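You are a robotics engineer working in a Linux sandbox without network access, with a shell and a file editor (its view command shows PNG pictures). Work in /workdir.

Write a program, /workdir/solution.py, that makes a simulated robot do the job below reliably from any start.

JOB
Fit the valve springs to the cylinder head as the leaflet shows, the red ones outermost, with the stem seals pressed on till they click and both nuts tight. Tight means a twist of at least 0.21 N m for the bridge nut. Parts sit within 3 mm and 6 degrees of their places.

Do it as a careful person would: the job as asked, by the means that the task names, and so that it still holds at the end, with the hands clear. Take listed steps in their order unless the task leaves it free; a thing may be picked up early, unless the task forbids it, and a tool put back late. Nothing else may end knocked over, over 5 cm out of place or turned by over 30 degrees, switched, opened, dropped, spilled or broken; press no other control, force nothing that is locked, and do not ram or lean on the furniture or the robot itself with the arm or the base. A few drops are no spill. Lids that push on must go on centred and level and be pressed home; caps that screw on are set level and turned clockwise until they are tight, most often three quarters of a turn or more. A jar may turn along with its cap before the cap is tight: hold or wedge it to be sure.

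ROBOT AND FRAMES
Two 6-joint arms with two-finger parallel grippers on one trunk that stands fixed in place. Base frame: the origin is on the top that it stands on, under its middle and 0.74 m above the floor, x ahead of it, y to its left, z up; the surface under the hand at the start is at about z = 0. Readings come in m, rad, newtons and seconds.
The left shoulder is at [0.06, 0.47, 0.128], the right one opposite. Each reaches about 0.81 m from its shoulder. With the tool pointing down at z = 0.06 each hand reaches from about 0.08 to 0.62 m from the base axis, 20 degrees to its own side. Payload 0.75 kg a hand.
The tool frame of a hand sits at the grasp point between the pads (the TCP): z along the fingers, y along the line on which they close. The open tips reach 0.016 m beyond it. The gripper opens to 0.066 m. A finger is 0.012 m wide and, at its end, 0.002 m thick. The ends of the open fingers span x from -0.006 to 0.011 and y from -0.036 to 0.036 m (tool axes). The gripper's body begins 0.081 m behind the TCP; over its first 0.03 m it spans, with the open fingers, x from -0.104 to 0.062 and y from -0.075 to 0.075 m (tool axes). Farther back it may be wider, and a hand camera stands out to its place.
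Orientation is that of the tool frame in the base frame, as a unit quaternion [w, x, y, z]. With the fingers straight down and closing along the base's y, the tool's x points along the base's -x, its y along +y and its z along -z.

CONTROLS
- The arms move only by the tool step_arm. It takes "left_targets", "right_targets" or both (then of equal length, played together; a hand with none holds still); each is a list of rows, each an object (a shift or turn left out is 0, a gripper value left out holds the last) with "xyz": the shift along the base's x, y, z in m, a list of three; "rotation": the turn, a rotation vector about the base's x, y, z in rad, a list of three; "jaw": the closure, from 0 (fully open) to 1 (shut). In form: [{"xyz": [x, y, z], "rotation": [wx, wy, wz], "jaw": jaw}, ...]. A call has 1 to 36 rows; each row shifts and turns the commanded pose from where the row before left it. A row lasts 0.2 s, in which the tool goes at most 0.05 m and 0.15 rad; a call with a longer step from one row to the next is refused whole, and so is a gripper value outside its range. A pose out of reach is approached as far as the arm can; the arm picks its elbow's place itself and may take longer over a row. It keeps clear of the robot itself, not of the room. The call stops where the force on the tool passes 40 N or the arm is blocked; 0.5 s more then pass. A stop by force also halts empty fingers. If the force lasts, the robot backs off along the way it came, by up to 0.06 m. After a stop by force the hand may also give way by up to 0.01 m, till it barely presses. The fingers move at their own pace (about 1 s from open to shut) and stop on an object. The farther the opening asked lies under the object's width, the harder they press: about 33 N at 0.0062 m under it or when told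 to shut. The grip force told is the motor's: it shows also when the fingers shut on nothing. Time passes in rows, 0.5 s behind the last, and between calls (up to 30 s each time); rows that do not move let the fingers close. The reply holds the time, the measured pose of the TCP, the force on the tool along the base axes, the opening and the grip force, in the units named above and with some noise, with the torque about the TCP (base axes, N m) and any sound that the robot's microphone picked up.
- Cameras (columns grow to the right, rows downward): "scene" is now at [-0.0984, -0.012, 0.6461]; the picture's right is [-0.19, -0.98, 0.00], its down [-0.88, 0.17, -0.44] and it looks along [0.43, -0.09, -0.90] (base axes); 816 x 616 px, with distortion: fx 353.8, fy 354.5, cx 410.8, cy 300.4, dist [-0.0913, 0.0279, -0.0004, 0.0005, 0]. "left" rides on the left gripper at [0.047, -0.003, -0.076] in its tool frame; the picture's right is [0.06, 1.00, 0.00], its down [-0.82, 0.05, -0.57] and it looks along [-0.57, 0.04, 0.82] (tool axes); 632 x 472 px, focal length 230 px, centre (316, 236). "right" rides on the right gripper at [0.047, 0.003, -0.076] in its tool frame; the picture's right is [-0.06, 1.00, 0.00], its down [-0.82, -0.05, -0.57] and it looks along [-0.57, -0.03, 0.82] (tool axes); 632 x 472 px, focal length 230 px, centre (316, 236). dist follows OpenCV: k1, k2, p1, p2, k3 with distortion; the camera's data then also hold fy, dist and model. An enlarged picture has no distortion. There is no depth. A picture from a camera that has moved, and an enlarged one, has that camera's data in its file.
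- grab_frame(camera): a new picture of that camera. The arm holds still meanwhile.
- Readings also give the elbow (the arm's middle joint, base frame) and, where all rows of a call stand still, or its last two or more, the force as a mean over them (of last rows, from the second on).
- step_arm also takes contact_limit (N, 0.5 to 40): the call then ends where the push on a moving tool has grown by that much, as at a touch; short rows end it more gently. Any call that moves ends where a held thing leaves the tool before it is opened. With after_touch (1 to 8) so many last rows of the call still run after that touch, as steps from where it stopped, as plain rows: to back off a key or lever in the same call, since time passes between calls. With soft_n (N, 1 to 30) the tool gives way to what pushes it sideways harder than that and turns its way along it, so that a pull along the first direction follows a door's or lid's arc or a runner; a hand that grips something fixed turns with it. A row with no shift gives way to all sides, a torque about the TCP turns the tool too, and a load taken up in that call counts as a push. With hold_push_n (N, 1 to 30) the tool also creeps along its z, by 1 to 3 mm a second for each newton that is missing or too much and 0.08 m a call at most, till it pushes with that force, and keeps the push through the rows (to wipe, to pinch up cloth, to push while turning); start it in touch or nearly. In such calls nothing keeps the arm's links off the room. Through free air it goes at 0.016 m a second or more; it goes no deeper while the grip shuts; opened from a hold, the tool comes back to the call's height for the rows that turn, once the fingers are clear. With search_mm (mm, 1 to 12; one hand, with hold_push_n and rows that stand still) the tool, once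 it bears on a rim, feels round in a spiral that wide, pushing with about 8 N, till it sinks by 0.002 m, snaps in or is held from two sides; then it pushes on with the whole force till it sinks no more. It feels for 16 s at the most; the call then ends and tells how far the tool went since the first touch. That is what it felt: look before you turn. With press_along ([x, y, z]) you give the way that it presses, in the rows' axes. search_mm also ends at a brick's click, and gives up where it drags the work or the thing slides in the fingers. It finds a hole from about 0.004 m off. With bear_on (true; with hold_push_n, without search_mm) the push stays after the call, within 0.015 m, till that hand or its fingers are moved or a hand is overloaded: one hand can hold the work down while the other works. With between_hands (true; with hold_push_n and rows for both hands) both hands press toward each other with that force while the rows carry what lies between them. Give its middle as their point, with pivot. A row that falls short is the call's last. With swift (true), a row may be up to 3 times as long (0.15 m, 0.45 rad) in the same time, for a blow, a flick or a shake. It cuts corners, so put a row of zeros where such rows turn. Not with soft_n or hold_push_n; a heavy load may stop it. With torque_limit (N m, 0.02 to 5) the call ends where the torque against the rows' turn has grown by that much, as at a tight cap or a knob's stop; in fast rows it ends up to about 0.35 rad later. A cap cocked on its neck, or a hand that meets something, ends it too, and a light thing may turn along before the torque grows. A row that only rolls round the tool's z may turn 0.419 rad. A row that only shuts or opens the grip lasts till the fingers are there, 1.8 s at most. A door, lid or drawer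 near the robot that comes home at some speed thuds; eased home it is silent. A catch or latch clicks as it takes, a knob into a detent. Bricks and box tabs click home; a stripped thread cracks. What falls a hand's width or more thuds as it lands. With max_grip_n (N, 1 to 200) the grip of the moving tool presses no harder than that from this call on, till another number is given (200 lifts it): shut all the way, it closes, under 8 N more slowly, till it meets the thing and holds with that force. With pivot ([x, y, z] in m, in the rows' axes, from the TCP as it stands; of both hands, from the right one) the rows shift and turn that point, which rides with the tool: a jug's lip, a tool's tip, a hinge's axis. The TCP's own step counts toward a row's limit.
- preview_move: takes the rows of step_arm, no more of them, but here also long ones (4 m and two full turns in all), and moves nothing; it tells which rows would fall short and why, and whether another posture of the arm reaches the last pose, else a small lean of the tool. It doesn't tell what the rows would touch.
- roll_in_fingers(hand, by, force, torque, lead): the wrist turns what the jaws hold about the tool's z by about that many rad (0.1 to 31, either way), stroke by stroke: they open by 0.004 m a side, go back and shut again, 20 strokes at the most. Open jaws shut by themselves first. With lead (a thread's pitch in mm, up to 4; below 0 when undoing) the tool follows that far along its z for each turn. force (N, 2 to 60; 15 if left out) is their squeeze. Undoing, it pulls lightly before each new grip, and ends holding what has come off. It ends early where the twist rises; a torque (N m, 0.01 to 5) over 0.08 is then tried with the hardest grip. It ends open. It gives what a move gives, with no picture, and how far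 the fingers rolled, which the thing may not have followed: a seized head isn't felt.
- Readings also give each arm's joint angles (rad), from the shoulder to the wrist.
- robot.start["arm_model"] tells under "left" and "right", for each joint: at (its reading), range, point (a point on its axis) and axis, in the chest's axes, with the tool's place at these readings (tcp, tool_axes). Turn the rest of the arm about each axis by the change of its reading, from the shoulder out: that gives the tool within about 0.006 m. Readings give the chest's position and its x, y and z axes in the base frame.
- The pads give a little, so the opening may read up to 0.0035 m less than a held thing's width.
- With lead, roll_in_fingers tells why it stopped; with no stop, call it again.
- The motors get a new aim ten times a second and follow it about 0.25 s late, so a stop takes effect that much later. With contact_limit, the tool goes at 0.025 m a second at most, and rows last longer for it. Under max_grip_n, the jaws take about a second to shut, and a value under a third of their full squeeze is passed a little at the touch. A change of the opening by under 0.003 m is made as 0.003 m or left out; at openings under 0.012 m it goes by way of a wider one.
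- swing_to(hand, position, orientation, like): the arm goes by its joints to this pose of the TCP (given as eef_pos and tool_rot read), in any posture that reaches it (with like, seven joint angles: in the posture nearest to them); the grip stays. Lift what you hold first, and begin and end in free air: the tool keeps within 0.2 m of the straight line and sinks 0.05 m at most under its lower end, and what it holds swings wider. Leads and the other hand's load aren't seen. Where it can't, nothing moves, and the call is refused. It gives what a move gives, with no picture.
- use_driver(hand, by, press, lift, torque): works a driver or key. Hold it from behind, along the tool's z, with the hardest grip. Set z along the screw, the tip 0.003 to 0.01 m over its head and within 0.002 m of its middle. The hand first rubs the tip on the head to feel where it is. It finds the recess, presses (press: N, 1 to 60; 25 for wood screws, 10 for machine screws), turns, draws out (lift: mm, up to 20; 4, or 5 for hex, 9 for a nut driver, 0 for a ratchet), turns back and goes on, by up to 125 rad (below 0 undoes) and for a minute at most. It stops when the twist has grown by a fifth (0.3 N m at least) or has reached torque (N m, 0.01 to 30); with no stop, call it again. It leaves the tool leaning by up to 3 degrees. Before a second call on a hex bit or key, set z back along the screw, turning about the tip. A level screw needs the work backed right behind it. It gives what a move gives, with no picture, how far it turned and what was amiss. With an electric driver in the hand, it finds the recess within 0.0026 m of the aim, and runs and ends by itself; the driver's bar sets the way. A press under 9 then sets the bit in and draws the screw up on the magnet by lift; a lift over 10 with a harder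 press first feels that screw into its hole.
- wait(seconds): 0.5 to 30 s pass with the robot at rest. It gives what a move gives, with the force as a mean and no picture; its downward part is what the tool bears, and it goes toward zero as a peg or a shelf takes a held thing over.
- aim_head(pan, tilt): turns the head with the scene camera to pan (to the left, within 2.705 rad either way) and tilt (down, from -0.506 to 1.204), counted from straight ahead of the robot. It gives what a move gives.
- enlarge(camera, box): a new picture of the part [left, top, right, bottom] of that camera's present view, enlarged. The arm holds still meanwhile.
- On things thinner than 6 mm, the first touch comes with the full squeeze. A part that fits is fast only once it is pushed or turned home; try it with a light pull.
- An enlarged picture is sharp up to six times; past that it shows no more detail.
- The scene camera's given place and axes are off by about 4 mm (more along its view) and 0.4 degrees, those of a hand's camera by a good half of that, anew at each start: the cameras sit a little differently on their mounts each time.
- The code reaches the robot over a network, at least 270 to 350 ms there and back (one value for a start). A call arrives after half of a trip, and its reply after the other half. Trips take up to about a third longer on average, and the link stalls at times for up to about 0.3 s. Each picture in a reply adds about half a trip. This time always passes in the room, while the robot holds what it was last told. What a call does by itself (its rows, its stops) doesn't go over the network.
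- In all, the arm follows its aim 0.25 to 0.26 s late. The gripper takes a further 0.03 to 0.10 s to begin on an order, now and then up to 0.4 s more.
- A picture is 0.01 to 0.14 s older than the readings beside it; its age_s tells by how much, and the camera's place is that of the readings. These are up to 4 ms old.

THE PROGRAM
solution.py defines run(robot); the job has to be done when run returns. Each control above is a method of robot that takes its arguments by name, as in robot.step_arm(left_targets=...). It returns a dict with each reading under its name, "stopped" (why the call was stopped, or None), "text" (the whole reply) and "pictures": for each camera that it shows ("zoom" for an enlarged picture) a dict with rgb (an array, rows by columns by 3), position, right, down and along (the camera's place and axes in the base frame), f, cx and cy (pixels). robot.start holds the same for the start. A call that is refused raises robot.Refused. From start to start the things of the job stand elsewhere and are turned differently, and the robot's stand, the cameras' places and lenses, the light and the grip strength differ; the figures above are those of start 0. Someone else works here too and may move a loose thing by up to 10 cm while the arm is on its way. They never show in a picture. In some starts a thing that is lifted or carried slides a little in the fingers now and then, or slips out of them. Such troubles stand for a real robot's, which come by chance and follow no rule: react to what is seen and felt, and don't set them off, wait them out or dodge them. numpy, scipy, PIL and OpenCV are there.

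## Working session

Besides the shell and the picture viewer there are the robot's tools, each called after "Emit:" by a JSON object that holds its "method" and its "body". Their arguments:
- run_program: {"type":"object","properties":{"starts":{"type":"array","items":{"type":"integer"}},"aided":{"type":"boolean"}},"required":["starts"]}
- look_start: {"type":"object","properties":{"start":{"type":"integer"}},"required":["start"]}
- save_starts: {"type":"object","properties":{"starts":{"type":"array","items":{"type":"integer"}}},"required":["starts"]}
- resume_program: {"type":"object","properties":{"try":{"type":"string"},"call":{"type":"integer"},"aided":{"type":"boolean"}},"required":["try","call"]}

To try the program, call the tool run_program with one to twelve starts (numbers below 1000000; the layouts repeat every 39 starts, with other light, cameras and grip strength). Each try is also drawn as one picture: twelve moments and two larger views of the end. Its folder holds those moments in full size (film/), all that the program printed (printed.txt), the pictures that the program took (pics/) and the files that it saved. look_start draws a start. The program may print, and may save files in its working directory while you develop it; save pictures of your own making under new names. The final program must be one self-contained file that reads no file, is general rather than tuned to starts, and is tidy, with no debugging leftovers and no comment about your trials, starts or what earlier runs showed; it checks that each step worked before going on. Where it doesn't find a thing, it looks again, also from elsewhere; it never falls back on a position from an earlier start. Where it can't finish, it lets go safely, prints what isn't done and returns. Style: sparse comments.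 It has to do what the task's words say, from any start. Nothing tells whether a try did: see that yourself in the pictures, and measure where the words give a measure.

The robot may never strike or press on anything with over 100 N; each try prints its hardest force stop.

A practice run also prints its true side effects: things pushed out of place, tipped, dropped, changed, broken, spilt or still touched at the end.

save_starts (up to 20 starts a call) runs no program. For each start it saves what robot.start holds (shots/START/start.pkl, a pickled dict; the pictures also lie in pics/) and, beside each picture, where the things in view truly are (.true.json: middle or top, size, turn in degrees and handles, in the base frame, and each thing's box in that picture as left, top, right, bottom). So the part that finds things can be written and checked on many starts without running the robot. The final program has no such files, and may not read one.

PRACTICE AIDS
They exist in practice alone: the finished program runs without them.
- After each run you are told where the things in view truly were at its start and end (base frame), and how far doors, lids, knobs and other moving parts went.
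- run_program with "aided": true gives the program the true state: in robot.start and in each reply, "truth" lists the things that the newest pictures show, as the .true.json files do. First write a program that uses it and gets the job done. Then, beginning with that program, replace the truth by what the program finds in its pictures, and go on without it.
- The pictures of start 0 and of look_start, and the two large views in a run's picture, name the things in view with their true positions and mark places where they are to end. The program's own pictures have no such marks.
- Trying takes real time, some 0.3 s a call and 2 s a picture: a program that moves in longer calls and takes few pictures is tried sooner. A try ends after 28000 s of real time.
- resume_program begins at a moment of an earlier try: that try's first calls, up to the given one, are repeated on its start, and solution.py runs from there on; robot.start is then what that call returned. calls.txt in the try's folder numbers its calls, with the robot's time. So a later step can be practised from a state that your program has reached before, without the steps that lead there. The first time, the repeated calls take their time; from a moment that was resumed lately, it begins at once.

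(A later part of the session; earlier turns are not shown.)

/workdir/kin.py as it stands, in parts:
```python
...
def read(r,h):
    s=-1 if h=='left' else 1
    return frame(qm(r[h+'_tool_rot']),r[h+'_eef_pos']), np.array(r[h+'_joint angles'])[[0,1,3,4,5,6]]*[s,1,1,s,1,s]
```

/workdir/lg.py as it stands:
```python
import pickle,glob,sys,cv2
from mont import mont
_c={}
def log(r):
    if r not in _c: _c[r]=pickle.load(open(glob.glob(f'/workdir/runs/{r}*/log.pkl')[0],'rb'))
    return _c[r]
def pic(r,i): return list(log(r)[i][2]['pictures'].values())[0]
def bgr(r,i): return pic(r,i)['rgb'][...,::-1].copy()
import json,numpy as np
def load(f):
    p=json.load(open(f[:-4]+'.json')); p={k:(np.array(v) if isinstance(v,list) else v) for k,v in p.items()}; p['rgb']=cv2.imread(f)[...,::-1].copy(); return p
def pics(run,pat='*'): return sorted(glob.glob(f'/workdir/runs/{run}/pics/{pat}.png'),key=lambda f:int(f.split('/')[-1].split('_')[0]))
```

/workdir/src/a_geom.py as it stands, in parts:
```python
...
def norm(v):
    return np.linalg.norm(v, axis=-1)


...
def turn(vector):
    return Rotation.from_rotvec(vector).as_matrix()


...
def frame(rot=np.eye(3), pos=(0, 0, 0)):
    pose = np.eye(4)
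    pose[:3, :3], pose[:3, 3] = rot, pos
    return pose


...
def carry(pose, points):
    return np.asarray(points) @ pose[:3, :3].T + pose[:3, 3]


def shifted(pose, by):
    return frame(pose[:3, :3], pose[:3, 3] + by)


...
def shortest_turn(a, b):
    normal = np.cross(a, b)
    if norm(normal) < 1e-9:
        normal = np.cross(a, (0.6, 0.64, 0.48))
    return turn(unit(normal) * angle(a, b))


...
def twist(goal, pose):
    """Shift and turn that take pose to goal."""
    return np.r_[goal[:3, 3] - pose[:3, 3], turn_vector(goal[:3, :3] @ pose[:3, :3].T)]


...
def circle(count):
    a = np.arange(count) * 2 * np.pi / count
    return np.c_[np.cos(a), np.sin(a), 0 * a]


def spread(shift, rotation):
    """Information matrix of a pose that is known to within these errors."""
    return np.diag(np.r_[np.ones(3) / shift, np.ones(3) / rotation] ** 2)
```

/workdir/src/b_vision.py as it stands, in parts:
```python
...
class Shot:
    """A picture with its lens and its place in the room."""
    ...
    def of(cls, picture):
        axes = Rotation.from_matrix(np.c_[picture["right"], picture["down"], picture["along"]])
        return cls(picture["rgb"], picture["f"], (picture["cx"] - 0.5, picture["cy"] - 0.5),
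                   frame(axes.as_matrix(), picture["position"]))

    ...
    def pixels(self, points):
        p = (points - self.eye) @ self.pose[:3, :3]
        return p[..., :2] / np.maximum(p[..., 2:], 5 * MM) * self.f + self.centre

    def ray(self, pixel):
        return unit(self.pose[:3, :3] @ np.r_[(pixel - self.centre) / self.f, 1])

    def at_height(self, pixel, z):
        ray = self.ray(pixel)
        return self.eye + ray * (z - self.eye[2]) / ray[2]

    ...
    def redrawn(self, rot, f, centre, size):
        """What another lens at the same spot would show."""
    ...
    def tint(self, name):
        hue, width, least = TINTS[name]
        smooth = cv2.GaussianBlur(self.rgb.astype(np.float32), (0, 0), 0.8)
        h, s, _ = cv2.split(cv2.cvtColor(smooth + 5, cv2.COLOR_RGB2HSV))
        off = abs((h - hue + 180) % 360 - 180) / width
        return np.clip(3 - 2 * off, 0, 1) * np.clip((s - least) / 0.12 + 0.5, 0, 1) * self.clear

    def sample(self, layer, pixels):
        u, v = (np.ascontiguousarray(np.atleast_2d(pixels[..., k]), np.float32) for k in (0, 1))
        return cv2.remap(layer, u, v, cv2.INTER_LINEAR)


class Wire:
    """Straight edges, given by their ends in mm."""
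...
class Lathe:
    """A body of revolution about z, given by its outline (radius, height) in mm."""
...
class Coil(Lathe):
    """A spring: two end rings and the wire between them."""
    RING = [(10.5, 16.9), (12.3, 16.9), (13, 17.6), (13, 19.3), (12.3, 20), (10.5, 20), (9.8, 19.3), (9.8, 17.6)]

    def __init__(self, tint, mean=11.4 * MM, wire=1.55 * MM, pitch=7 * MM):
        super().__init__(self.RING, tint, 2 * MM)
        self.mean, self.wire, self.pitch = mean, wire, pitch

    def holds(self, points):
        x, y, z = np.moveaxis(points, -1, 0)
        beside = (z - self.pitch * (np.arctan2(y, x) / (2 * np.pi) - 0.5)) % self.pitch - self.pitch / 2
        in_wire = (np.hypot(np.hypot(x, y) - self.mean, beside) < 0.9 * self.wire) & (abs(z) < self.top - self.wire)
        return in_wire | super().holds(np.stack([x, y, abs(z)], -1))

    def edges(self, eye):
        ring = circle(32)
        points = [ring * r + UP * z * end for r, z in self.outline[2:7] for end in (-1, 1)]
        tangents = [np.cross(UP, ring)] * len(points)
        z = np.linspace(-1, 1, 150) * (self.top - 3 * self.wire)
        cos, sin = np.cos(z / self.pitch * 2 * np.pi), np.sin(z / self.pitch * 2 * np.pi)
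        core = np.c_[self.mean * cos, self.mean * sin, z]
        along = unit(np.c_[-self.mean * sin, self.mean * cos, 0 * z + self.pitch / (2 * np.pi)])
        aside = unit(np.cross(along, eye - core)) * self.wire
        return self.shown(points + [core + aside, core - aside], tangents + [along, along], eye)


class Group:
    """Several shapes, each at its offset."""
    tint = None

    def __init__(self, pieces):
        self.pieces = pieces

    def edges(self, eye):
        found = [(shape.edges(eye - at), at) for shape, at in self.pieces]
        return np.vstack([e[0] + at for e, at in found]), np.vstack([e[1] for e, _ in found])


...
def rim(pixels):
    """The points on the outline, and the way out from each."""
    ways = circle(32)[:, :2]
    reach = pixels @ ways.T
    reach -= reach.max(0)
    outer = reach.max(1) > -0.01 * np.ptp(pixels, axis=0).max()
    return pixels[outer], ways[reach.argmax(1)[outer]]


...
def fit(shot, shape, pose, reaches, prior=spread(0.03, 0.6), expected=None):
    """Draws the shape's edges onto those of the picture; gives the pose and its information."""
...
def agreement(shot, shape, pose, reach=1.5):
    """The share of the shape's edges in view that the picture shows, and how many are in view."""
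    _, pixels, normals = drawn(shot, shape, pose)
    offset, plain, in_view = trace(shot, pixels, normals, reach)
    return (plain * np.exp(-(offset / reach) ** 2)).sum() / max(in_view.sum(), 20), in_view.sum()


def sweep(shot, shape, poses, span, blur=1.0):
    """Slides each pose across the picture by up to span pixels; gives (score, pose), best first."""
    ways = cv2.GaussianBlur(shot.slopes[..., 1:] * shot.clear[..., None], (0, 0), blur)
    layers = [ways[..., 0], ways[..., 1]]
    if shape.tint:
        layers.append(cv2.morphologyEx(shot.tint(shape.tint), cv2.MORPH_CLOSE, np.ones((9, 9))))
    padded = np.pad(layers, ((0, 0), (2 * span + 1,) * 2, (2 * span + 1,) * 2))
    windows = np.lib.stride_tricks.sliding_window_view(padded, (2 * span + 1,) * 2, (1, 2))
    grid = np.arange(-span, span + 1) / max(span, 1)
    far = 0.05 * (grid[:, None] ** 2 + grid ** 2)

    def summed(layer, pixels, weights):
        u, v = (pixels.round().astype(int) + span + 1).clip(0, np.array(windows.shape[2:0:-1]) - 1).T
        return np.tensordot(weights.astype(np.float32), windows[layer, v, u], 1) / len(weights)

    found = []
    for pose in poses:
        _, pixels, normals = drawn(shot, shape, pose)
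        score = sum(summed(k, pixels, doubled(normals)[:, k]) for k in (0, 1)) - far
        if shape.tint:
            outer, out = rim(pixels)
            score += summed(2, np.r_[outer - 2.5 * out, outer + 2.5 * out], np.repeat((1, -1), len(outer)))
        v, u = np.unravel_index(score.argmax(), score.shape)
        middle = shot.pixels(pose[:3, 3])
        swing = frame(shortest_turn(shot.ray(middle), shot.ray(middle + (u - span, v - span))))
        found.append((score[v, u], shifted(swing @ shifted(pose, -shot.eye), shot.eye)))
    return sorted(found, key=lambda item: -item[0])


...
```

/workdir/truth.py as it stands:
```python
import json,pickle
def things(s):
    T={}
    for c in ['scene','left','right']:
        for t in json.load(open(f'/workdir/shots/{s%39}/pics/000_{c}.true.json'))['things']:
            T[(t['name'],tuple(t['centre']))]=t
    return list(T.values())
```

View /workdir/tmp/m2.png

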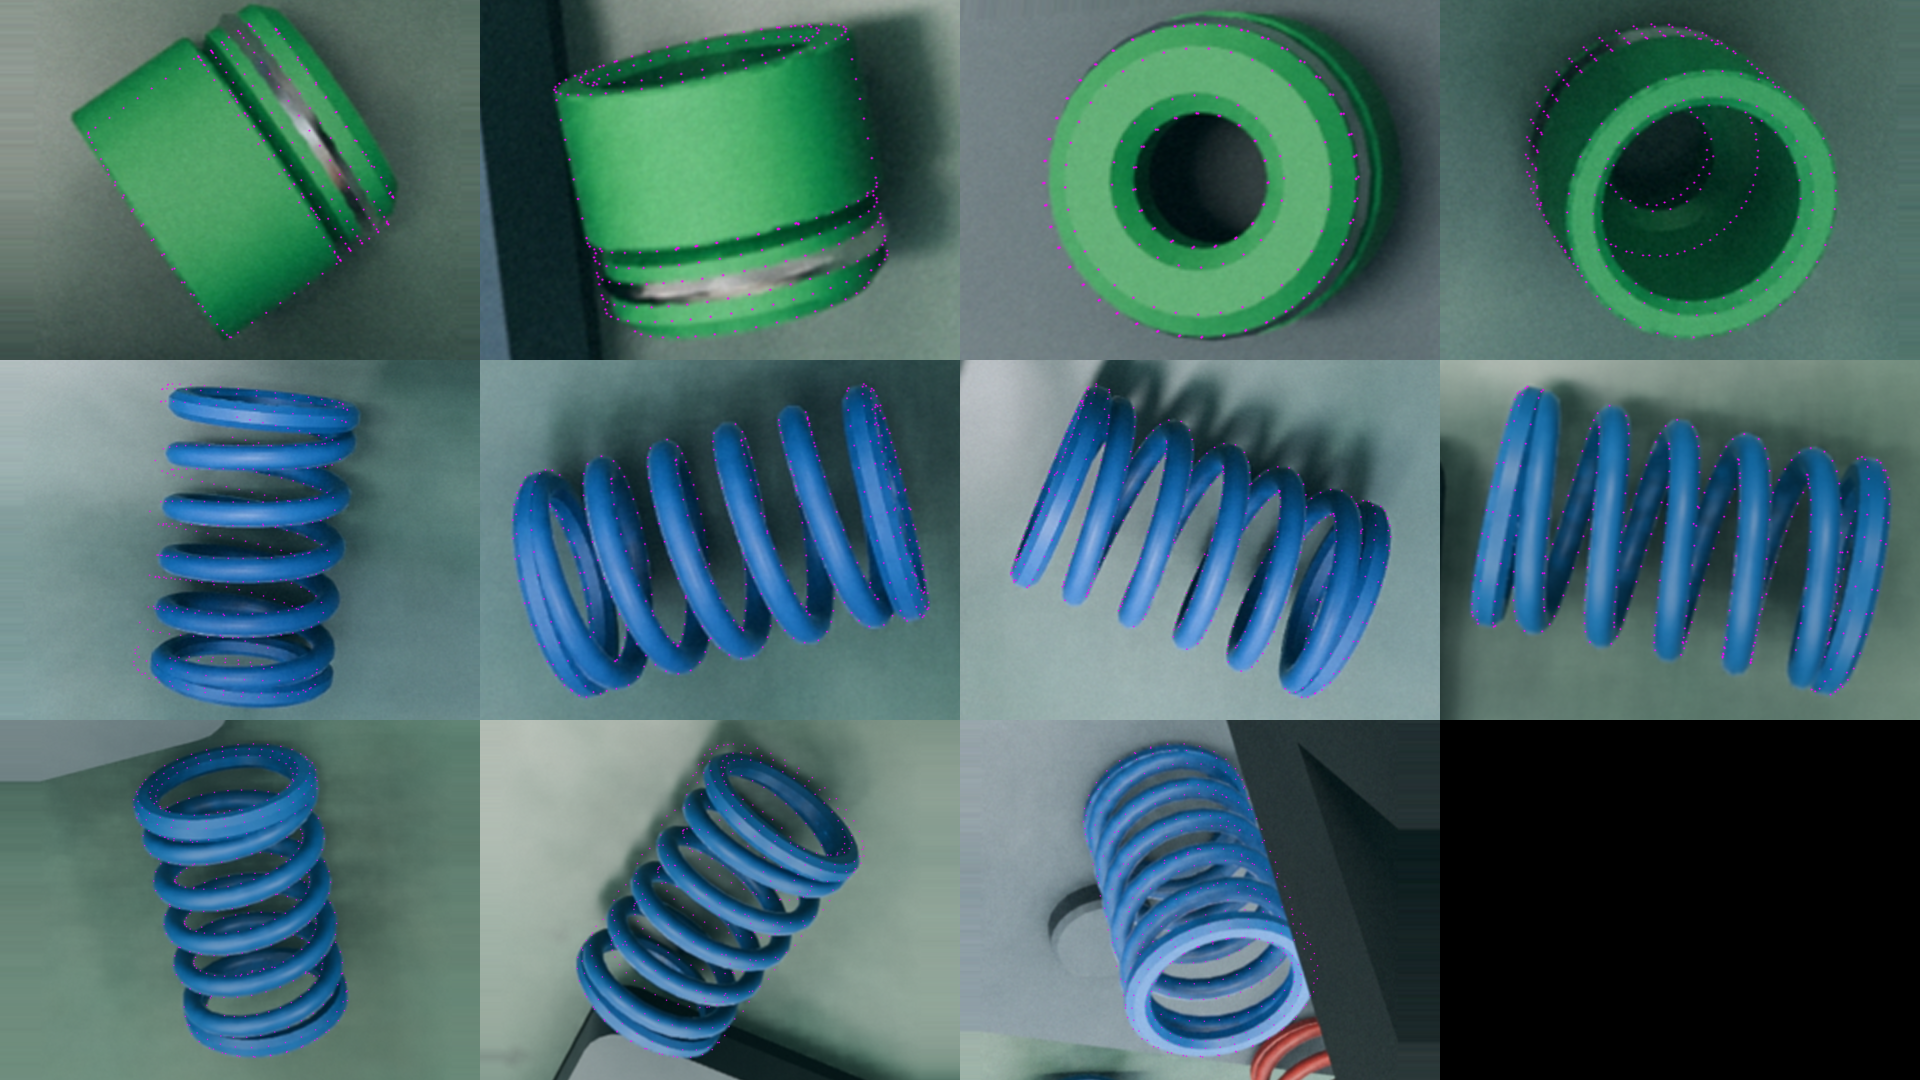

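```bash
cd /workdir; python3 - <<'E'
s=open('src/b_vision.py').read()
s=s.replace("def __init__(self, tint, mean=11.4 * MM, wire=1.55 * MM, pitch=7 * MM):\n        super().__init__(self.RING, tint, 2 * MM)\n        self.mean, self.wire, self.pitch = mean, wire, pitch",
"mean, wire, pitch = 11.4 * MM, 1.55 * MM, 7.45 * MM\n\n    def __init__(self, tint):\n        super().__init__(self.RING, tint, 2 * MM)")
s=s.replace("(9.8, 17.6)]\n\n    mean","(9.8, 17.6)]\n    mean")
s=s.replace('''    def sample(self, layer, pixels):''','''    def blot(self, name, gap):
        """The patches of this colour, with gaps of so many pixels closed."""
        disc = cv2.getStructuringElement(cv2.MORPH_ELLIPSE, (int(gap) | 1,) * 2)
        mask = cv2.morphologyEx(self.tint(name), cv2.MORPH_CLOSE, disc) > 0.4
        return ndimage.binary_fill_holes(mask).astype(np.float32)

    def sample(self, layer, pixels):''')
s=s.replace('''class Group:''','''class Outline:
    """The outer contour of a shape."""

    def __init__(self, shape):
        self.shape = shape

    def edges(self, eye):
        points, tangents = self.shape.edges(eye)
        local = (points - eye) @ shortest_turn(UP, eye)
        outer, _ = rim(local[:, :2] / local[:, 2:])
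        return points[outer], tangents[outer]


class Block:
    """A box with upright holes; its half sizes and its holes (y, radius) in mm."""

    def __init__(self, half, holes=(), tint=None, gap=4 * MM):
        self.half, self.tint, self.gap = np.array(half) * MM, tint, gap
        corners = np.array(list(itertools.product((-1, 1), repeat=3)))
        self.hull, self.size = corners * self.half, norm(self.half)
        self.sides = [(a + b, Wire([(a * half, b * half)], gap))
                      for a, b in itertools.combinations(corners, 2) if (a != b).sum() == 1]
        self.holes = [(y * MM, r * MM) for y, r in holes]

    def edges(self, eye):
        found = [wire.edges(eye) for side, wire in self.sides if (side * eye > 2 * self.half).any()]
        for y, r in self.holes:
            ring = circle(int(12 * r / self.gap))
            found.append((ring * r + (0, y, np.sign(eye[2]) * self.half[2]), np.cross(UP, ring)))
        return tuple(np.vstack(column) for column in zip(*found))


class Group:''')
s=s.replace('''    """The points on the outline, and the way out from each."""''','''    """Which points lie on the outline, and the way out from each of them."""''').replace("return pixels[outer], ways[","return outer, ways[")
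s=s.replace("layers.append(cv2.morphologyEx(shot.tint(shape.tint), cv2.MORPH_CLOSE, np.ones((9, 9))))","layers.append(cv2.GaussianBlur(shot.blot(shape.tint, 7), (0, 0), blur))")
s=s.replace("np.r_[outer - 2.5 * out, outer + 2.5 * out], np.repeat((1, -1), len(outer)))","np.r_[pixels[outer] - 2 * out, pixels[outer] + 2 * out], np.repeat((1, -1), len(out)))")
a=s.index("        middle = shot.pixels(pose[:3, 3])"); b=s.index("    return sorted(found")
s=s[:a]+'''        here = shot.pixels(pose[:3, 3])
        there = here + (u - span, v - span)
        if level:
            pose = frame(pose[:3, :3], shot.at_height(there, pose[2, 3]))
        else:
            swing = frame(shortest_turn(shot.ray(here), shot.ray(there)))
            pose = shifted(swing @ shifted(pose, -shot.eye), shot.eye)
        found.append((score[v, u], pose))
'''+s[b:]
s=s.replace("def sweep(shot, shape, poses, span, blur=1.0):","def sweep(shot, shape, poses, span, blur=1.0, level=False):")
open('src/b_vision.py','w').write(s)
E
cat > src/c_things.py <<'E'


# ---------------------------------------------------------------- the things of the job (mm)

DECK, BOARD_TOP = 72 * MM, 14 * MM
STEMS, STUDS = (75, 25, -25, -75), (113, -113)
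POST = Lathe([(0, 0), (9.2, 0), (9.2, 1.5), (5.2, 1.5), (5.2, 13.3), (4.8, 13.7), (2.5, 13.7),
              (2.5, 41.2), (2, 41.7), (0, 41.7)], gap=2 * MM)
STUD = Lathe([(0, 0), (3.9, 0), (3.9, 67.8), (3, 68.7), (0, 68.7)], gap=2 * MM)
LABELS = [[(-36 + 6 * a, y + 9.9 * b, 0.1) for a, b in ((1, 1), (1, -1), (-1, -1), (-1, 1))] for y in STEMS]
LABEL_LINES = [(corners[k - 1], corners[k]) for corners in LABELS for k in range(4)]
DECK_LINES = [((x, -108, 4), (x, 108, 4)) for x in (-59.7, -53.5, 53.5, 59.7)] \
    + [((-46, y, 0), (46, y, 0)) for y in (-125.1, 125.1)]
HEAD = Group([(POST, EY * y * MM) for y in STEMS] + [(STUD, EY * y * MM) for y in STUDS]
             + [(Wire(LABEL_LINES, 2 * MM), 0 * EY), (Wire(DECK_LINES, 4 * MM), 0 * EY)])
HEAD_ROUGH = Wire(LABEL_LINES + DECK_LINES, 7 * MM)
E
cat > tmp/mos.py <<'E'
from dv import *
def mosaic(tiles, pixel_size=0.7*MM):
    eye=tiles[0].eye; f=eye[2]/pixel_size; size=int(1.36/pixel_size),int(0.68/pixel_size)
    centre=((0.68-eye[1])/pixel_size,(0.66-eye[0])/pixel_size); rot=np.c_[-EY,-EX,-UP]
    total=0; weight=1e-3
    for tile in tiles:
        view=tile.redrawn(rot,f,centre,size); share=np.minimum(cv2.distanceTransform(view.clear,cv2.DIST_L2,3),60)[...,None]
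        total=total+view.rgb*share; weight=weight+share
    shot=Shot((total/weight).astype(np.uint8),f,centre,view.pose); shot.clear=cv2.erode((weight[...,0]>0.5).astype(np.uint8),np.ones((9,9)))
    return shot
def coarse(m,k): return m.redrawn(m.pose[:3,:3],m.f/k,m.centre/k,(int(m.rgb.shape[1]/k),int(m.rgb.shape[0]/k)))
LEVEL=np.diag(1/np.array([.03,.03,1e-4,1e-4,1e-4,.2])**2)
def lay(m,shape,mid,yaws,span,fine=None):
    c=coarse(m,3.5); r=sweep(c,shape,[frame(turn(UP*a*DEG),mid) for a in yaws],int(span/0.00245),0.8,True)
    p=fit(c,shape,r[0][1],(3,2,1.5),LEVEL)[0]; p=fit(m,fine or shape,p,(4,3,2),LEVEL)[0]
    return r[0][0],p,agreement(m,fine or shape,p,2)[0]
yaw=lambda p:np.degrees(np.arctan2(p[1,0],p[0,0]))
if __name__=='__main__':
  out=[]
  for s in range(12):
    t=time.time(); m=mosaic([Shot.of(load(f)) for f in pics(f'011_start{s}','*zoom')])
    sc,H,a=lay(m,HEAD_ROUGH,(0.28,0,DECK),range(-30,31,3),0.16,HEAD); H6,_=fit(m,HEAD,H,(3,2,1.5),spread(0.006,0.008))
    o='%d head %.2f %.2f %s %.1f | %s'%(s,sc,a,H[:2,3],yaw(H),twist(H6,H)*np.r_[1e3,1e3,1e3,57,57,57]); B=[]
    for half,y in (((60,105,7),0.29),((80,135,7),-0.32)):
        sc,p,a=lay(m,Block(half,gap=7*MM),(0.3,y,0.007),range(-36,37,2),0.14); o+=' | %.2f %.2f %s %.1f'%(sc,a,p[:2,3],yaw(p)); B.append(p)
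    print(o,round(time.time()-t,1))
    if s in (2,3):
        for p in B:
            x,y=np.meshgrid(0.1-np.arange(500)*0.0004,0.15-np.arange(750)*0.0004,indexing='ij'); im=m.sample(m.rgb,m.pixels(carry(p,np.stack([x,y,0*x+0.007],-1))))[...,::-1].copy(); im[::50]=im[::50]//2; im[:,25::50]=im[:,25::50]//2; out.append(im)
  cv2.imwrite('tmp/m.png',np.vstack([np.hstack(out[:2]),np.hstack(out[2:])]))
E
./py tmp/mos.py; python3 -c "
from truth import things
for s,n in ((8,'leaf'),(3,'board'),(16,'board'),(2,'ng bridge')): print([t for t in things(s) if n in t['name']])"
```

```text
0 head 0.78 0.77 [ 0.269 -0.001] -0.4 | [-1.563  0.03   2.701  0.121  0.133  0.056] | 0.65 0.65 [0.289 0.282] -11.8 | 0.63 0.59 [ 0.306 -0.312] -0.4 0.8
1 head 0.84 0.73 [ 0.33  -0.047] 0.3 | [ 2.382 -0.162 -3.501  0.095 -0.207  0.025] | 0.62 0.57 [0.34  0.237] -1.8 | 0.64 0.50 [ 0.375 -0.361] 0.1 0.7
2 head 0.78 0.63 [ 0.331 -0.055] -0.6 | [-3.226  0.282  5.155  0.132 -0.275  0.142] | 0.61 0.57 [0.349 0.238] -0.5 | 0.65 0.58 [ 0.366 -0.372] -0.3 0.6
3 head 0.78 0.78 [ 0.276 -0.003] 0.2 | [-1.506 -0.021  2.667 -0.124 -0.161 -0.066] | 0.60 0.48 [0.297 0.287] 0.1 | 0.68 0.67 [ 0.317 -0.319] 0.1 0.7
4 head 0.81 0.80 [0.329 0.049] -0.2 | [ 0.219  0.031 -0.354  0.117  0.056  0.073] | 0.63 0.62 [0.357 0.342] 3.0 | 0.64 0.56 [ 0.367 -0.266] -0.8 0.7
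5 head 0.79 0.78 [ 0.273 -0.052] 0.1 | [-1.706  0.158  2.907 -0.     0.11  -0.011] | 0.56 0.38 [0.289 0.235] -2.2 | 0.52 0.60 [ 0.313 -0.367] 0.2 0.7
6 head 0.84 0.82 [ 0.273 -0.048] 0.2 | [-0.161  0.02   0.252  0.089  0.094  0.05 ] | 0.74 0.54 [0.294 0.242] 0.2 | 0.76 0.49 [ 0.322 -0.356] 1.8 0.7
7 head 0.82 0.80 [ 0.325 -0.053] -0.3 | [ 0.347 -0.004 -0.412  0.145 -0.282  0.093] | 0.72 0.83 [0.341 0.237] -0.2 | 0.72 0.76 [ 0.364 -0.368] -0.3 0.7
8 head 0.79 0.80 [ 0.223 -0.055] -0.1 | [-1.446  0.21   2.945 -0.191  0.023 -0.053] | 0.63 0.50 [0.241 0.235] -1.7 | 0.70 0.68 [ 0.262 -0.377] -0.1 0.7
9 head 0.80 0.49 [ 0.325 -0.056] -0.7 | [-6.89   1.218 11.072  0.232  0.017  0.119] | 0.50 0.29 [0.338 0.239] 2.2 | 0.68 0.62 [ 0.35  -0.359] 2.2 0.6
10 head 0.76 0.78 [0.219 0.052] 0.2 | [ 1.341  0.194 -3.016 -0.085  0.192  0.016] | 0.64 0.75 [0.232 0.34 ] 0.2 | 0.75 0.47 [ 0.253 -0.275] -0.6 0.6
11 head 0.78 0.72 [0.228 0.053] 0.4 | [-2.26  -0.145  4.667  0.118 -0.1    0.019] | 0.52 0.61 [0.241 0.345] 0.3 | 0.67 0.75 [ 0.269 -0.262] 0.4 0.7
[{'name': 'valve spring leaflet', 'centre': [0.523, -0.06, 0.133], 'size': [0.42, 0.193, 0.265], 'yaw': -89.0, 'tilt': 0, 'foot_top_z': [0.0, 0.265], 'box': [121, 173, 543, 462]}]
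[{'name': 'retainer board', 'centre': [0.315, -0.315, 0.011], 'size': [0.27, 0.16, 0.022], 'yaw': -90.0, 'tilt': 0, 'foot_top_z': [0.0, 0.022], 'box': [329, 0, 632, 128]}]
[{'name': 'spring board', 'centre': [0.34, 0.24, 0.01], 'size': [0.21, 0.12, 0.019], 'yaw': -90.0, 'tilt': 0, 'foot_top_z': [0.0, 0.019]}]
[{'name': 'spring bridge', 'centre': [0.451, -0.493, 0.015], 'size': [0.256, 0.034, 0.01], 'yaw': -98.0, 'tilt': 41, 'foot_top_z': [0.0, 0.03], 'box': [0, 238, 70, 250]}]
```

View /workdir/tmp/m.png

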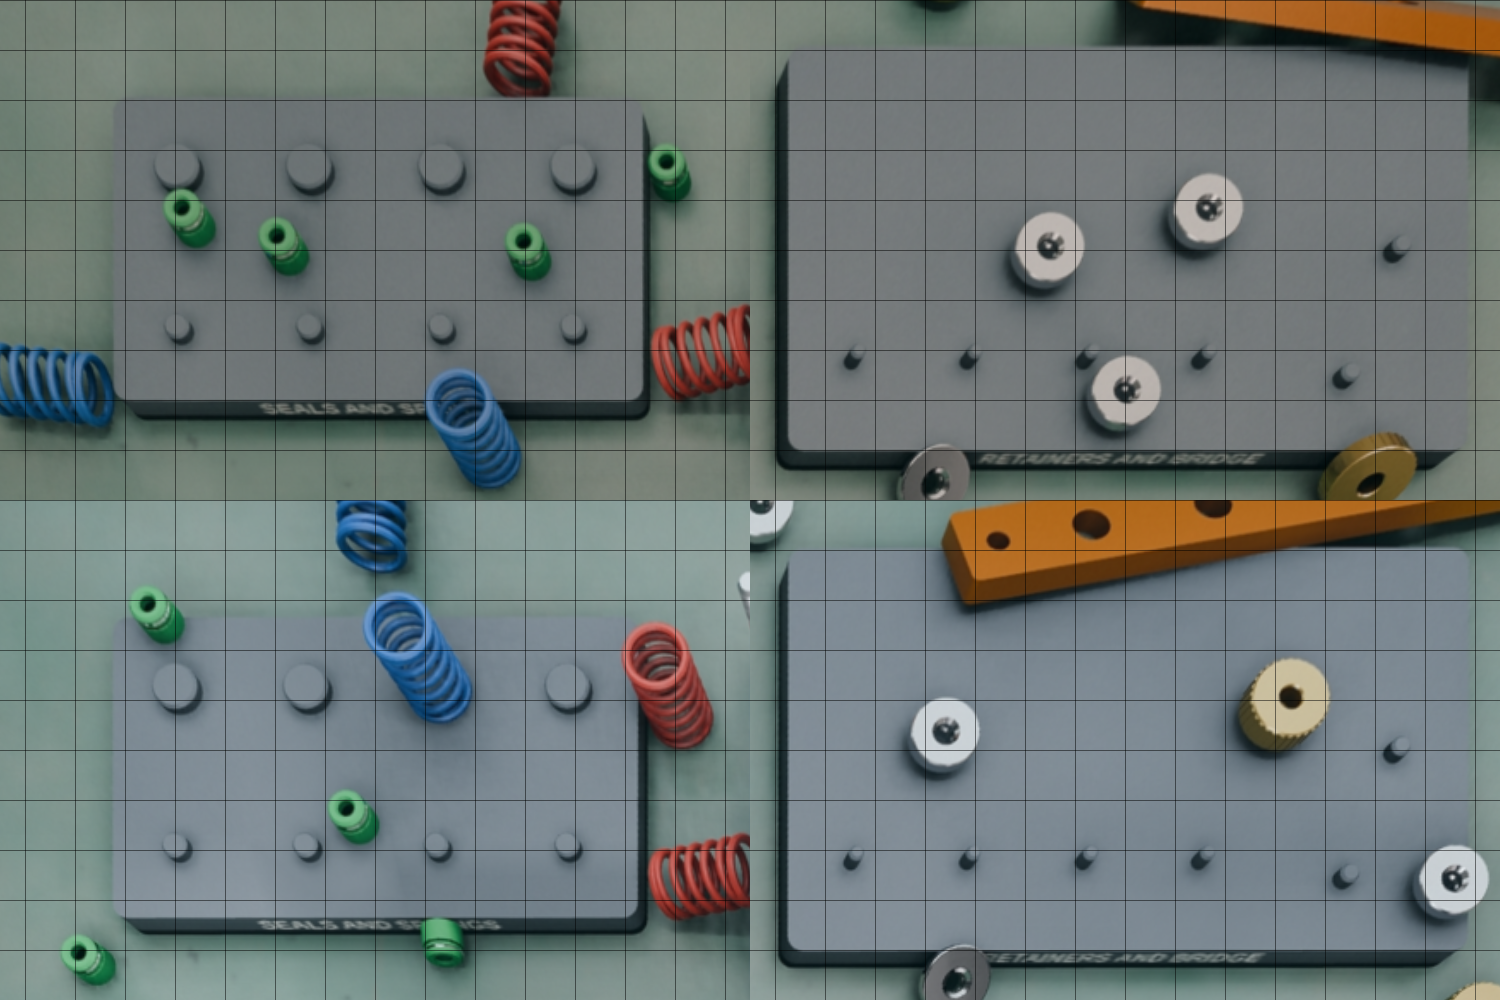

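```bash
cd /workdir; ls; wc -l src/*.py *.py tmp/*.py; cat src/a_geom.py
```

```text
an1.py
an2.py
cal.py
cal_head.py
dv.py
kin.py
lg.py
mont.py
pics
py
runs
shots
solution.py
src
start0
tmp
truth.py
   84 src/a_geom.py
  336 src/b_vision.py
   16 src/c_things.py
   41 src/dev0.py
   17 an1.py
    7 an2.py
  104 cal.py
   17 cal_head.py
   41 dv.py
   20 kin.py
   12 lg.py
   20 mont.py
   53 solution.py
    7 truth.py
   31 tmp/fing.py
   52 tmp/head.py
   20 tmp/jo.py
   30 tmp/mos.py
   46 tmp/parts.py
  954 total
"""Fits stem seals, springs, retainers, bridge and nuts to the cylinder head."""
import copy
import itertools
from functools import cached_property

import cv2
import numpy as np
from scipy import ndimage
from scipy.spatial.transform import Rotation

MM = 0.001
DEG = np.pi / 180
EX, EY, UP = np.eye(3)
DOWN = np.diag([-1.0, 1.0, -1.0])


# ---------------------------------------------------------------- geometry

def norm(v):
    return np.linalg.norm(v, axis=-1)


def unit(v):
    return v / (norm(v)[..., None] + 1e-12)


def turn(vector):
    return Rotation.from_rotvec(vector).as_matrix()


def turn_vector(rot):
    return Rotation.from_matrix(rot).as_rotvec()


def frame(rot=np.eye(3), pos=(0, 0, 0)):
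    pose = np.eye(4)
    pose[:3, :3], pose[:3, 3] = rot, pos
    return pose


def inv(pose):
    return frame(pose[:3, :3].T, -pose[:3, :3].T @ pose[:3, 3])


def carry(pose, points):
    return np.asarray(points) @ pose[:3, :3].T + pose[:3, 3]


def shifted(pose, by):
    return frame(pose[:3, :3], pose[:3, 3] + by)


def angle(a, b):
    return np.arccos(np.clip(unit(a) @ unit(b), -1, 1))


def shortest_turn(a, b):
    normal = np.cross(a, b)
    if norm(normal) < 1e-9:
        normal = np.cross(a, (0.6, 0.64, 0.48))
    return turn(unit(normal) * angle(a, b))


def axis_frame(axis, pos):
    return frame(shortest_turn(UP, axis), pos)


def twist(goal, pose):
    """Shift and turn that take pose to goal."""
    return np.r_[goal[:3, 3] - pose[:3, 3], turn_vector(goal[:3, :3] @ pose[:3, :3].T)]


def twisted(pose, by):
    return frame(turn(by[3:]) @ pose[:3, :3], pose[:3, 3] + by[:3])


def circle(count):
    a = np.arange(count) * 2 * np.pi / count
    return np.c_[np.cos(a), np.sin(a), 0 * a]


def spread(shift, rotation):
    """Information matrix of a pose that is known to within these errors."""
    return np.diag(np.r_[np.ones(3) / shift, np.ones(3) / rotation] ** 2)
```

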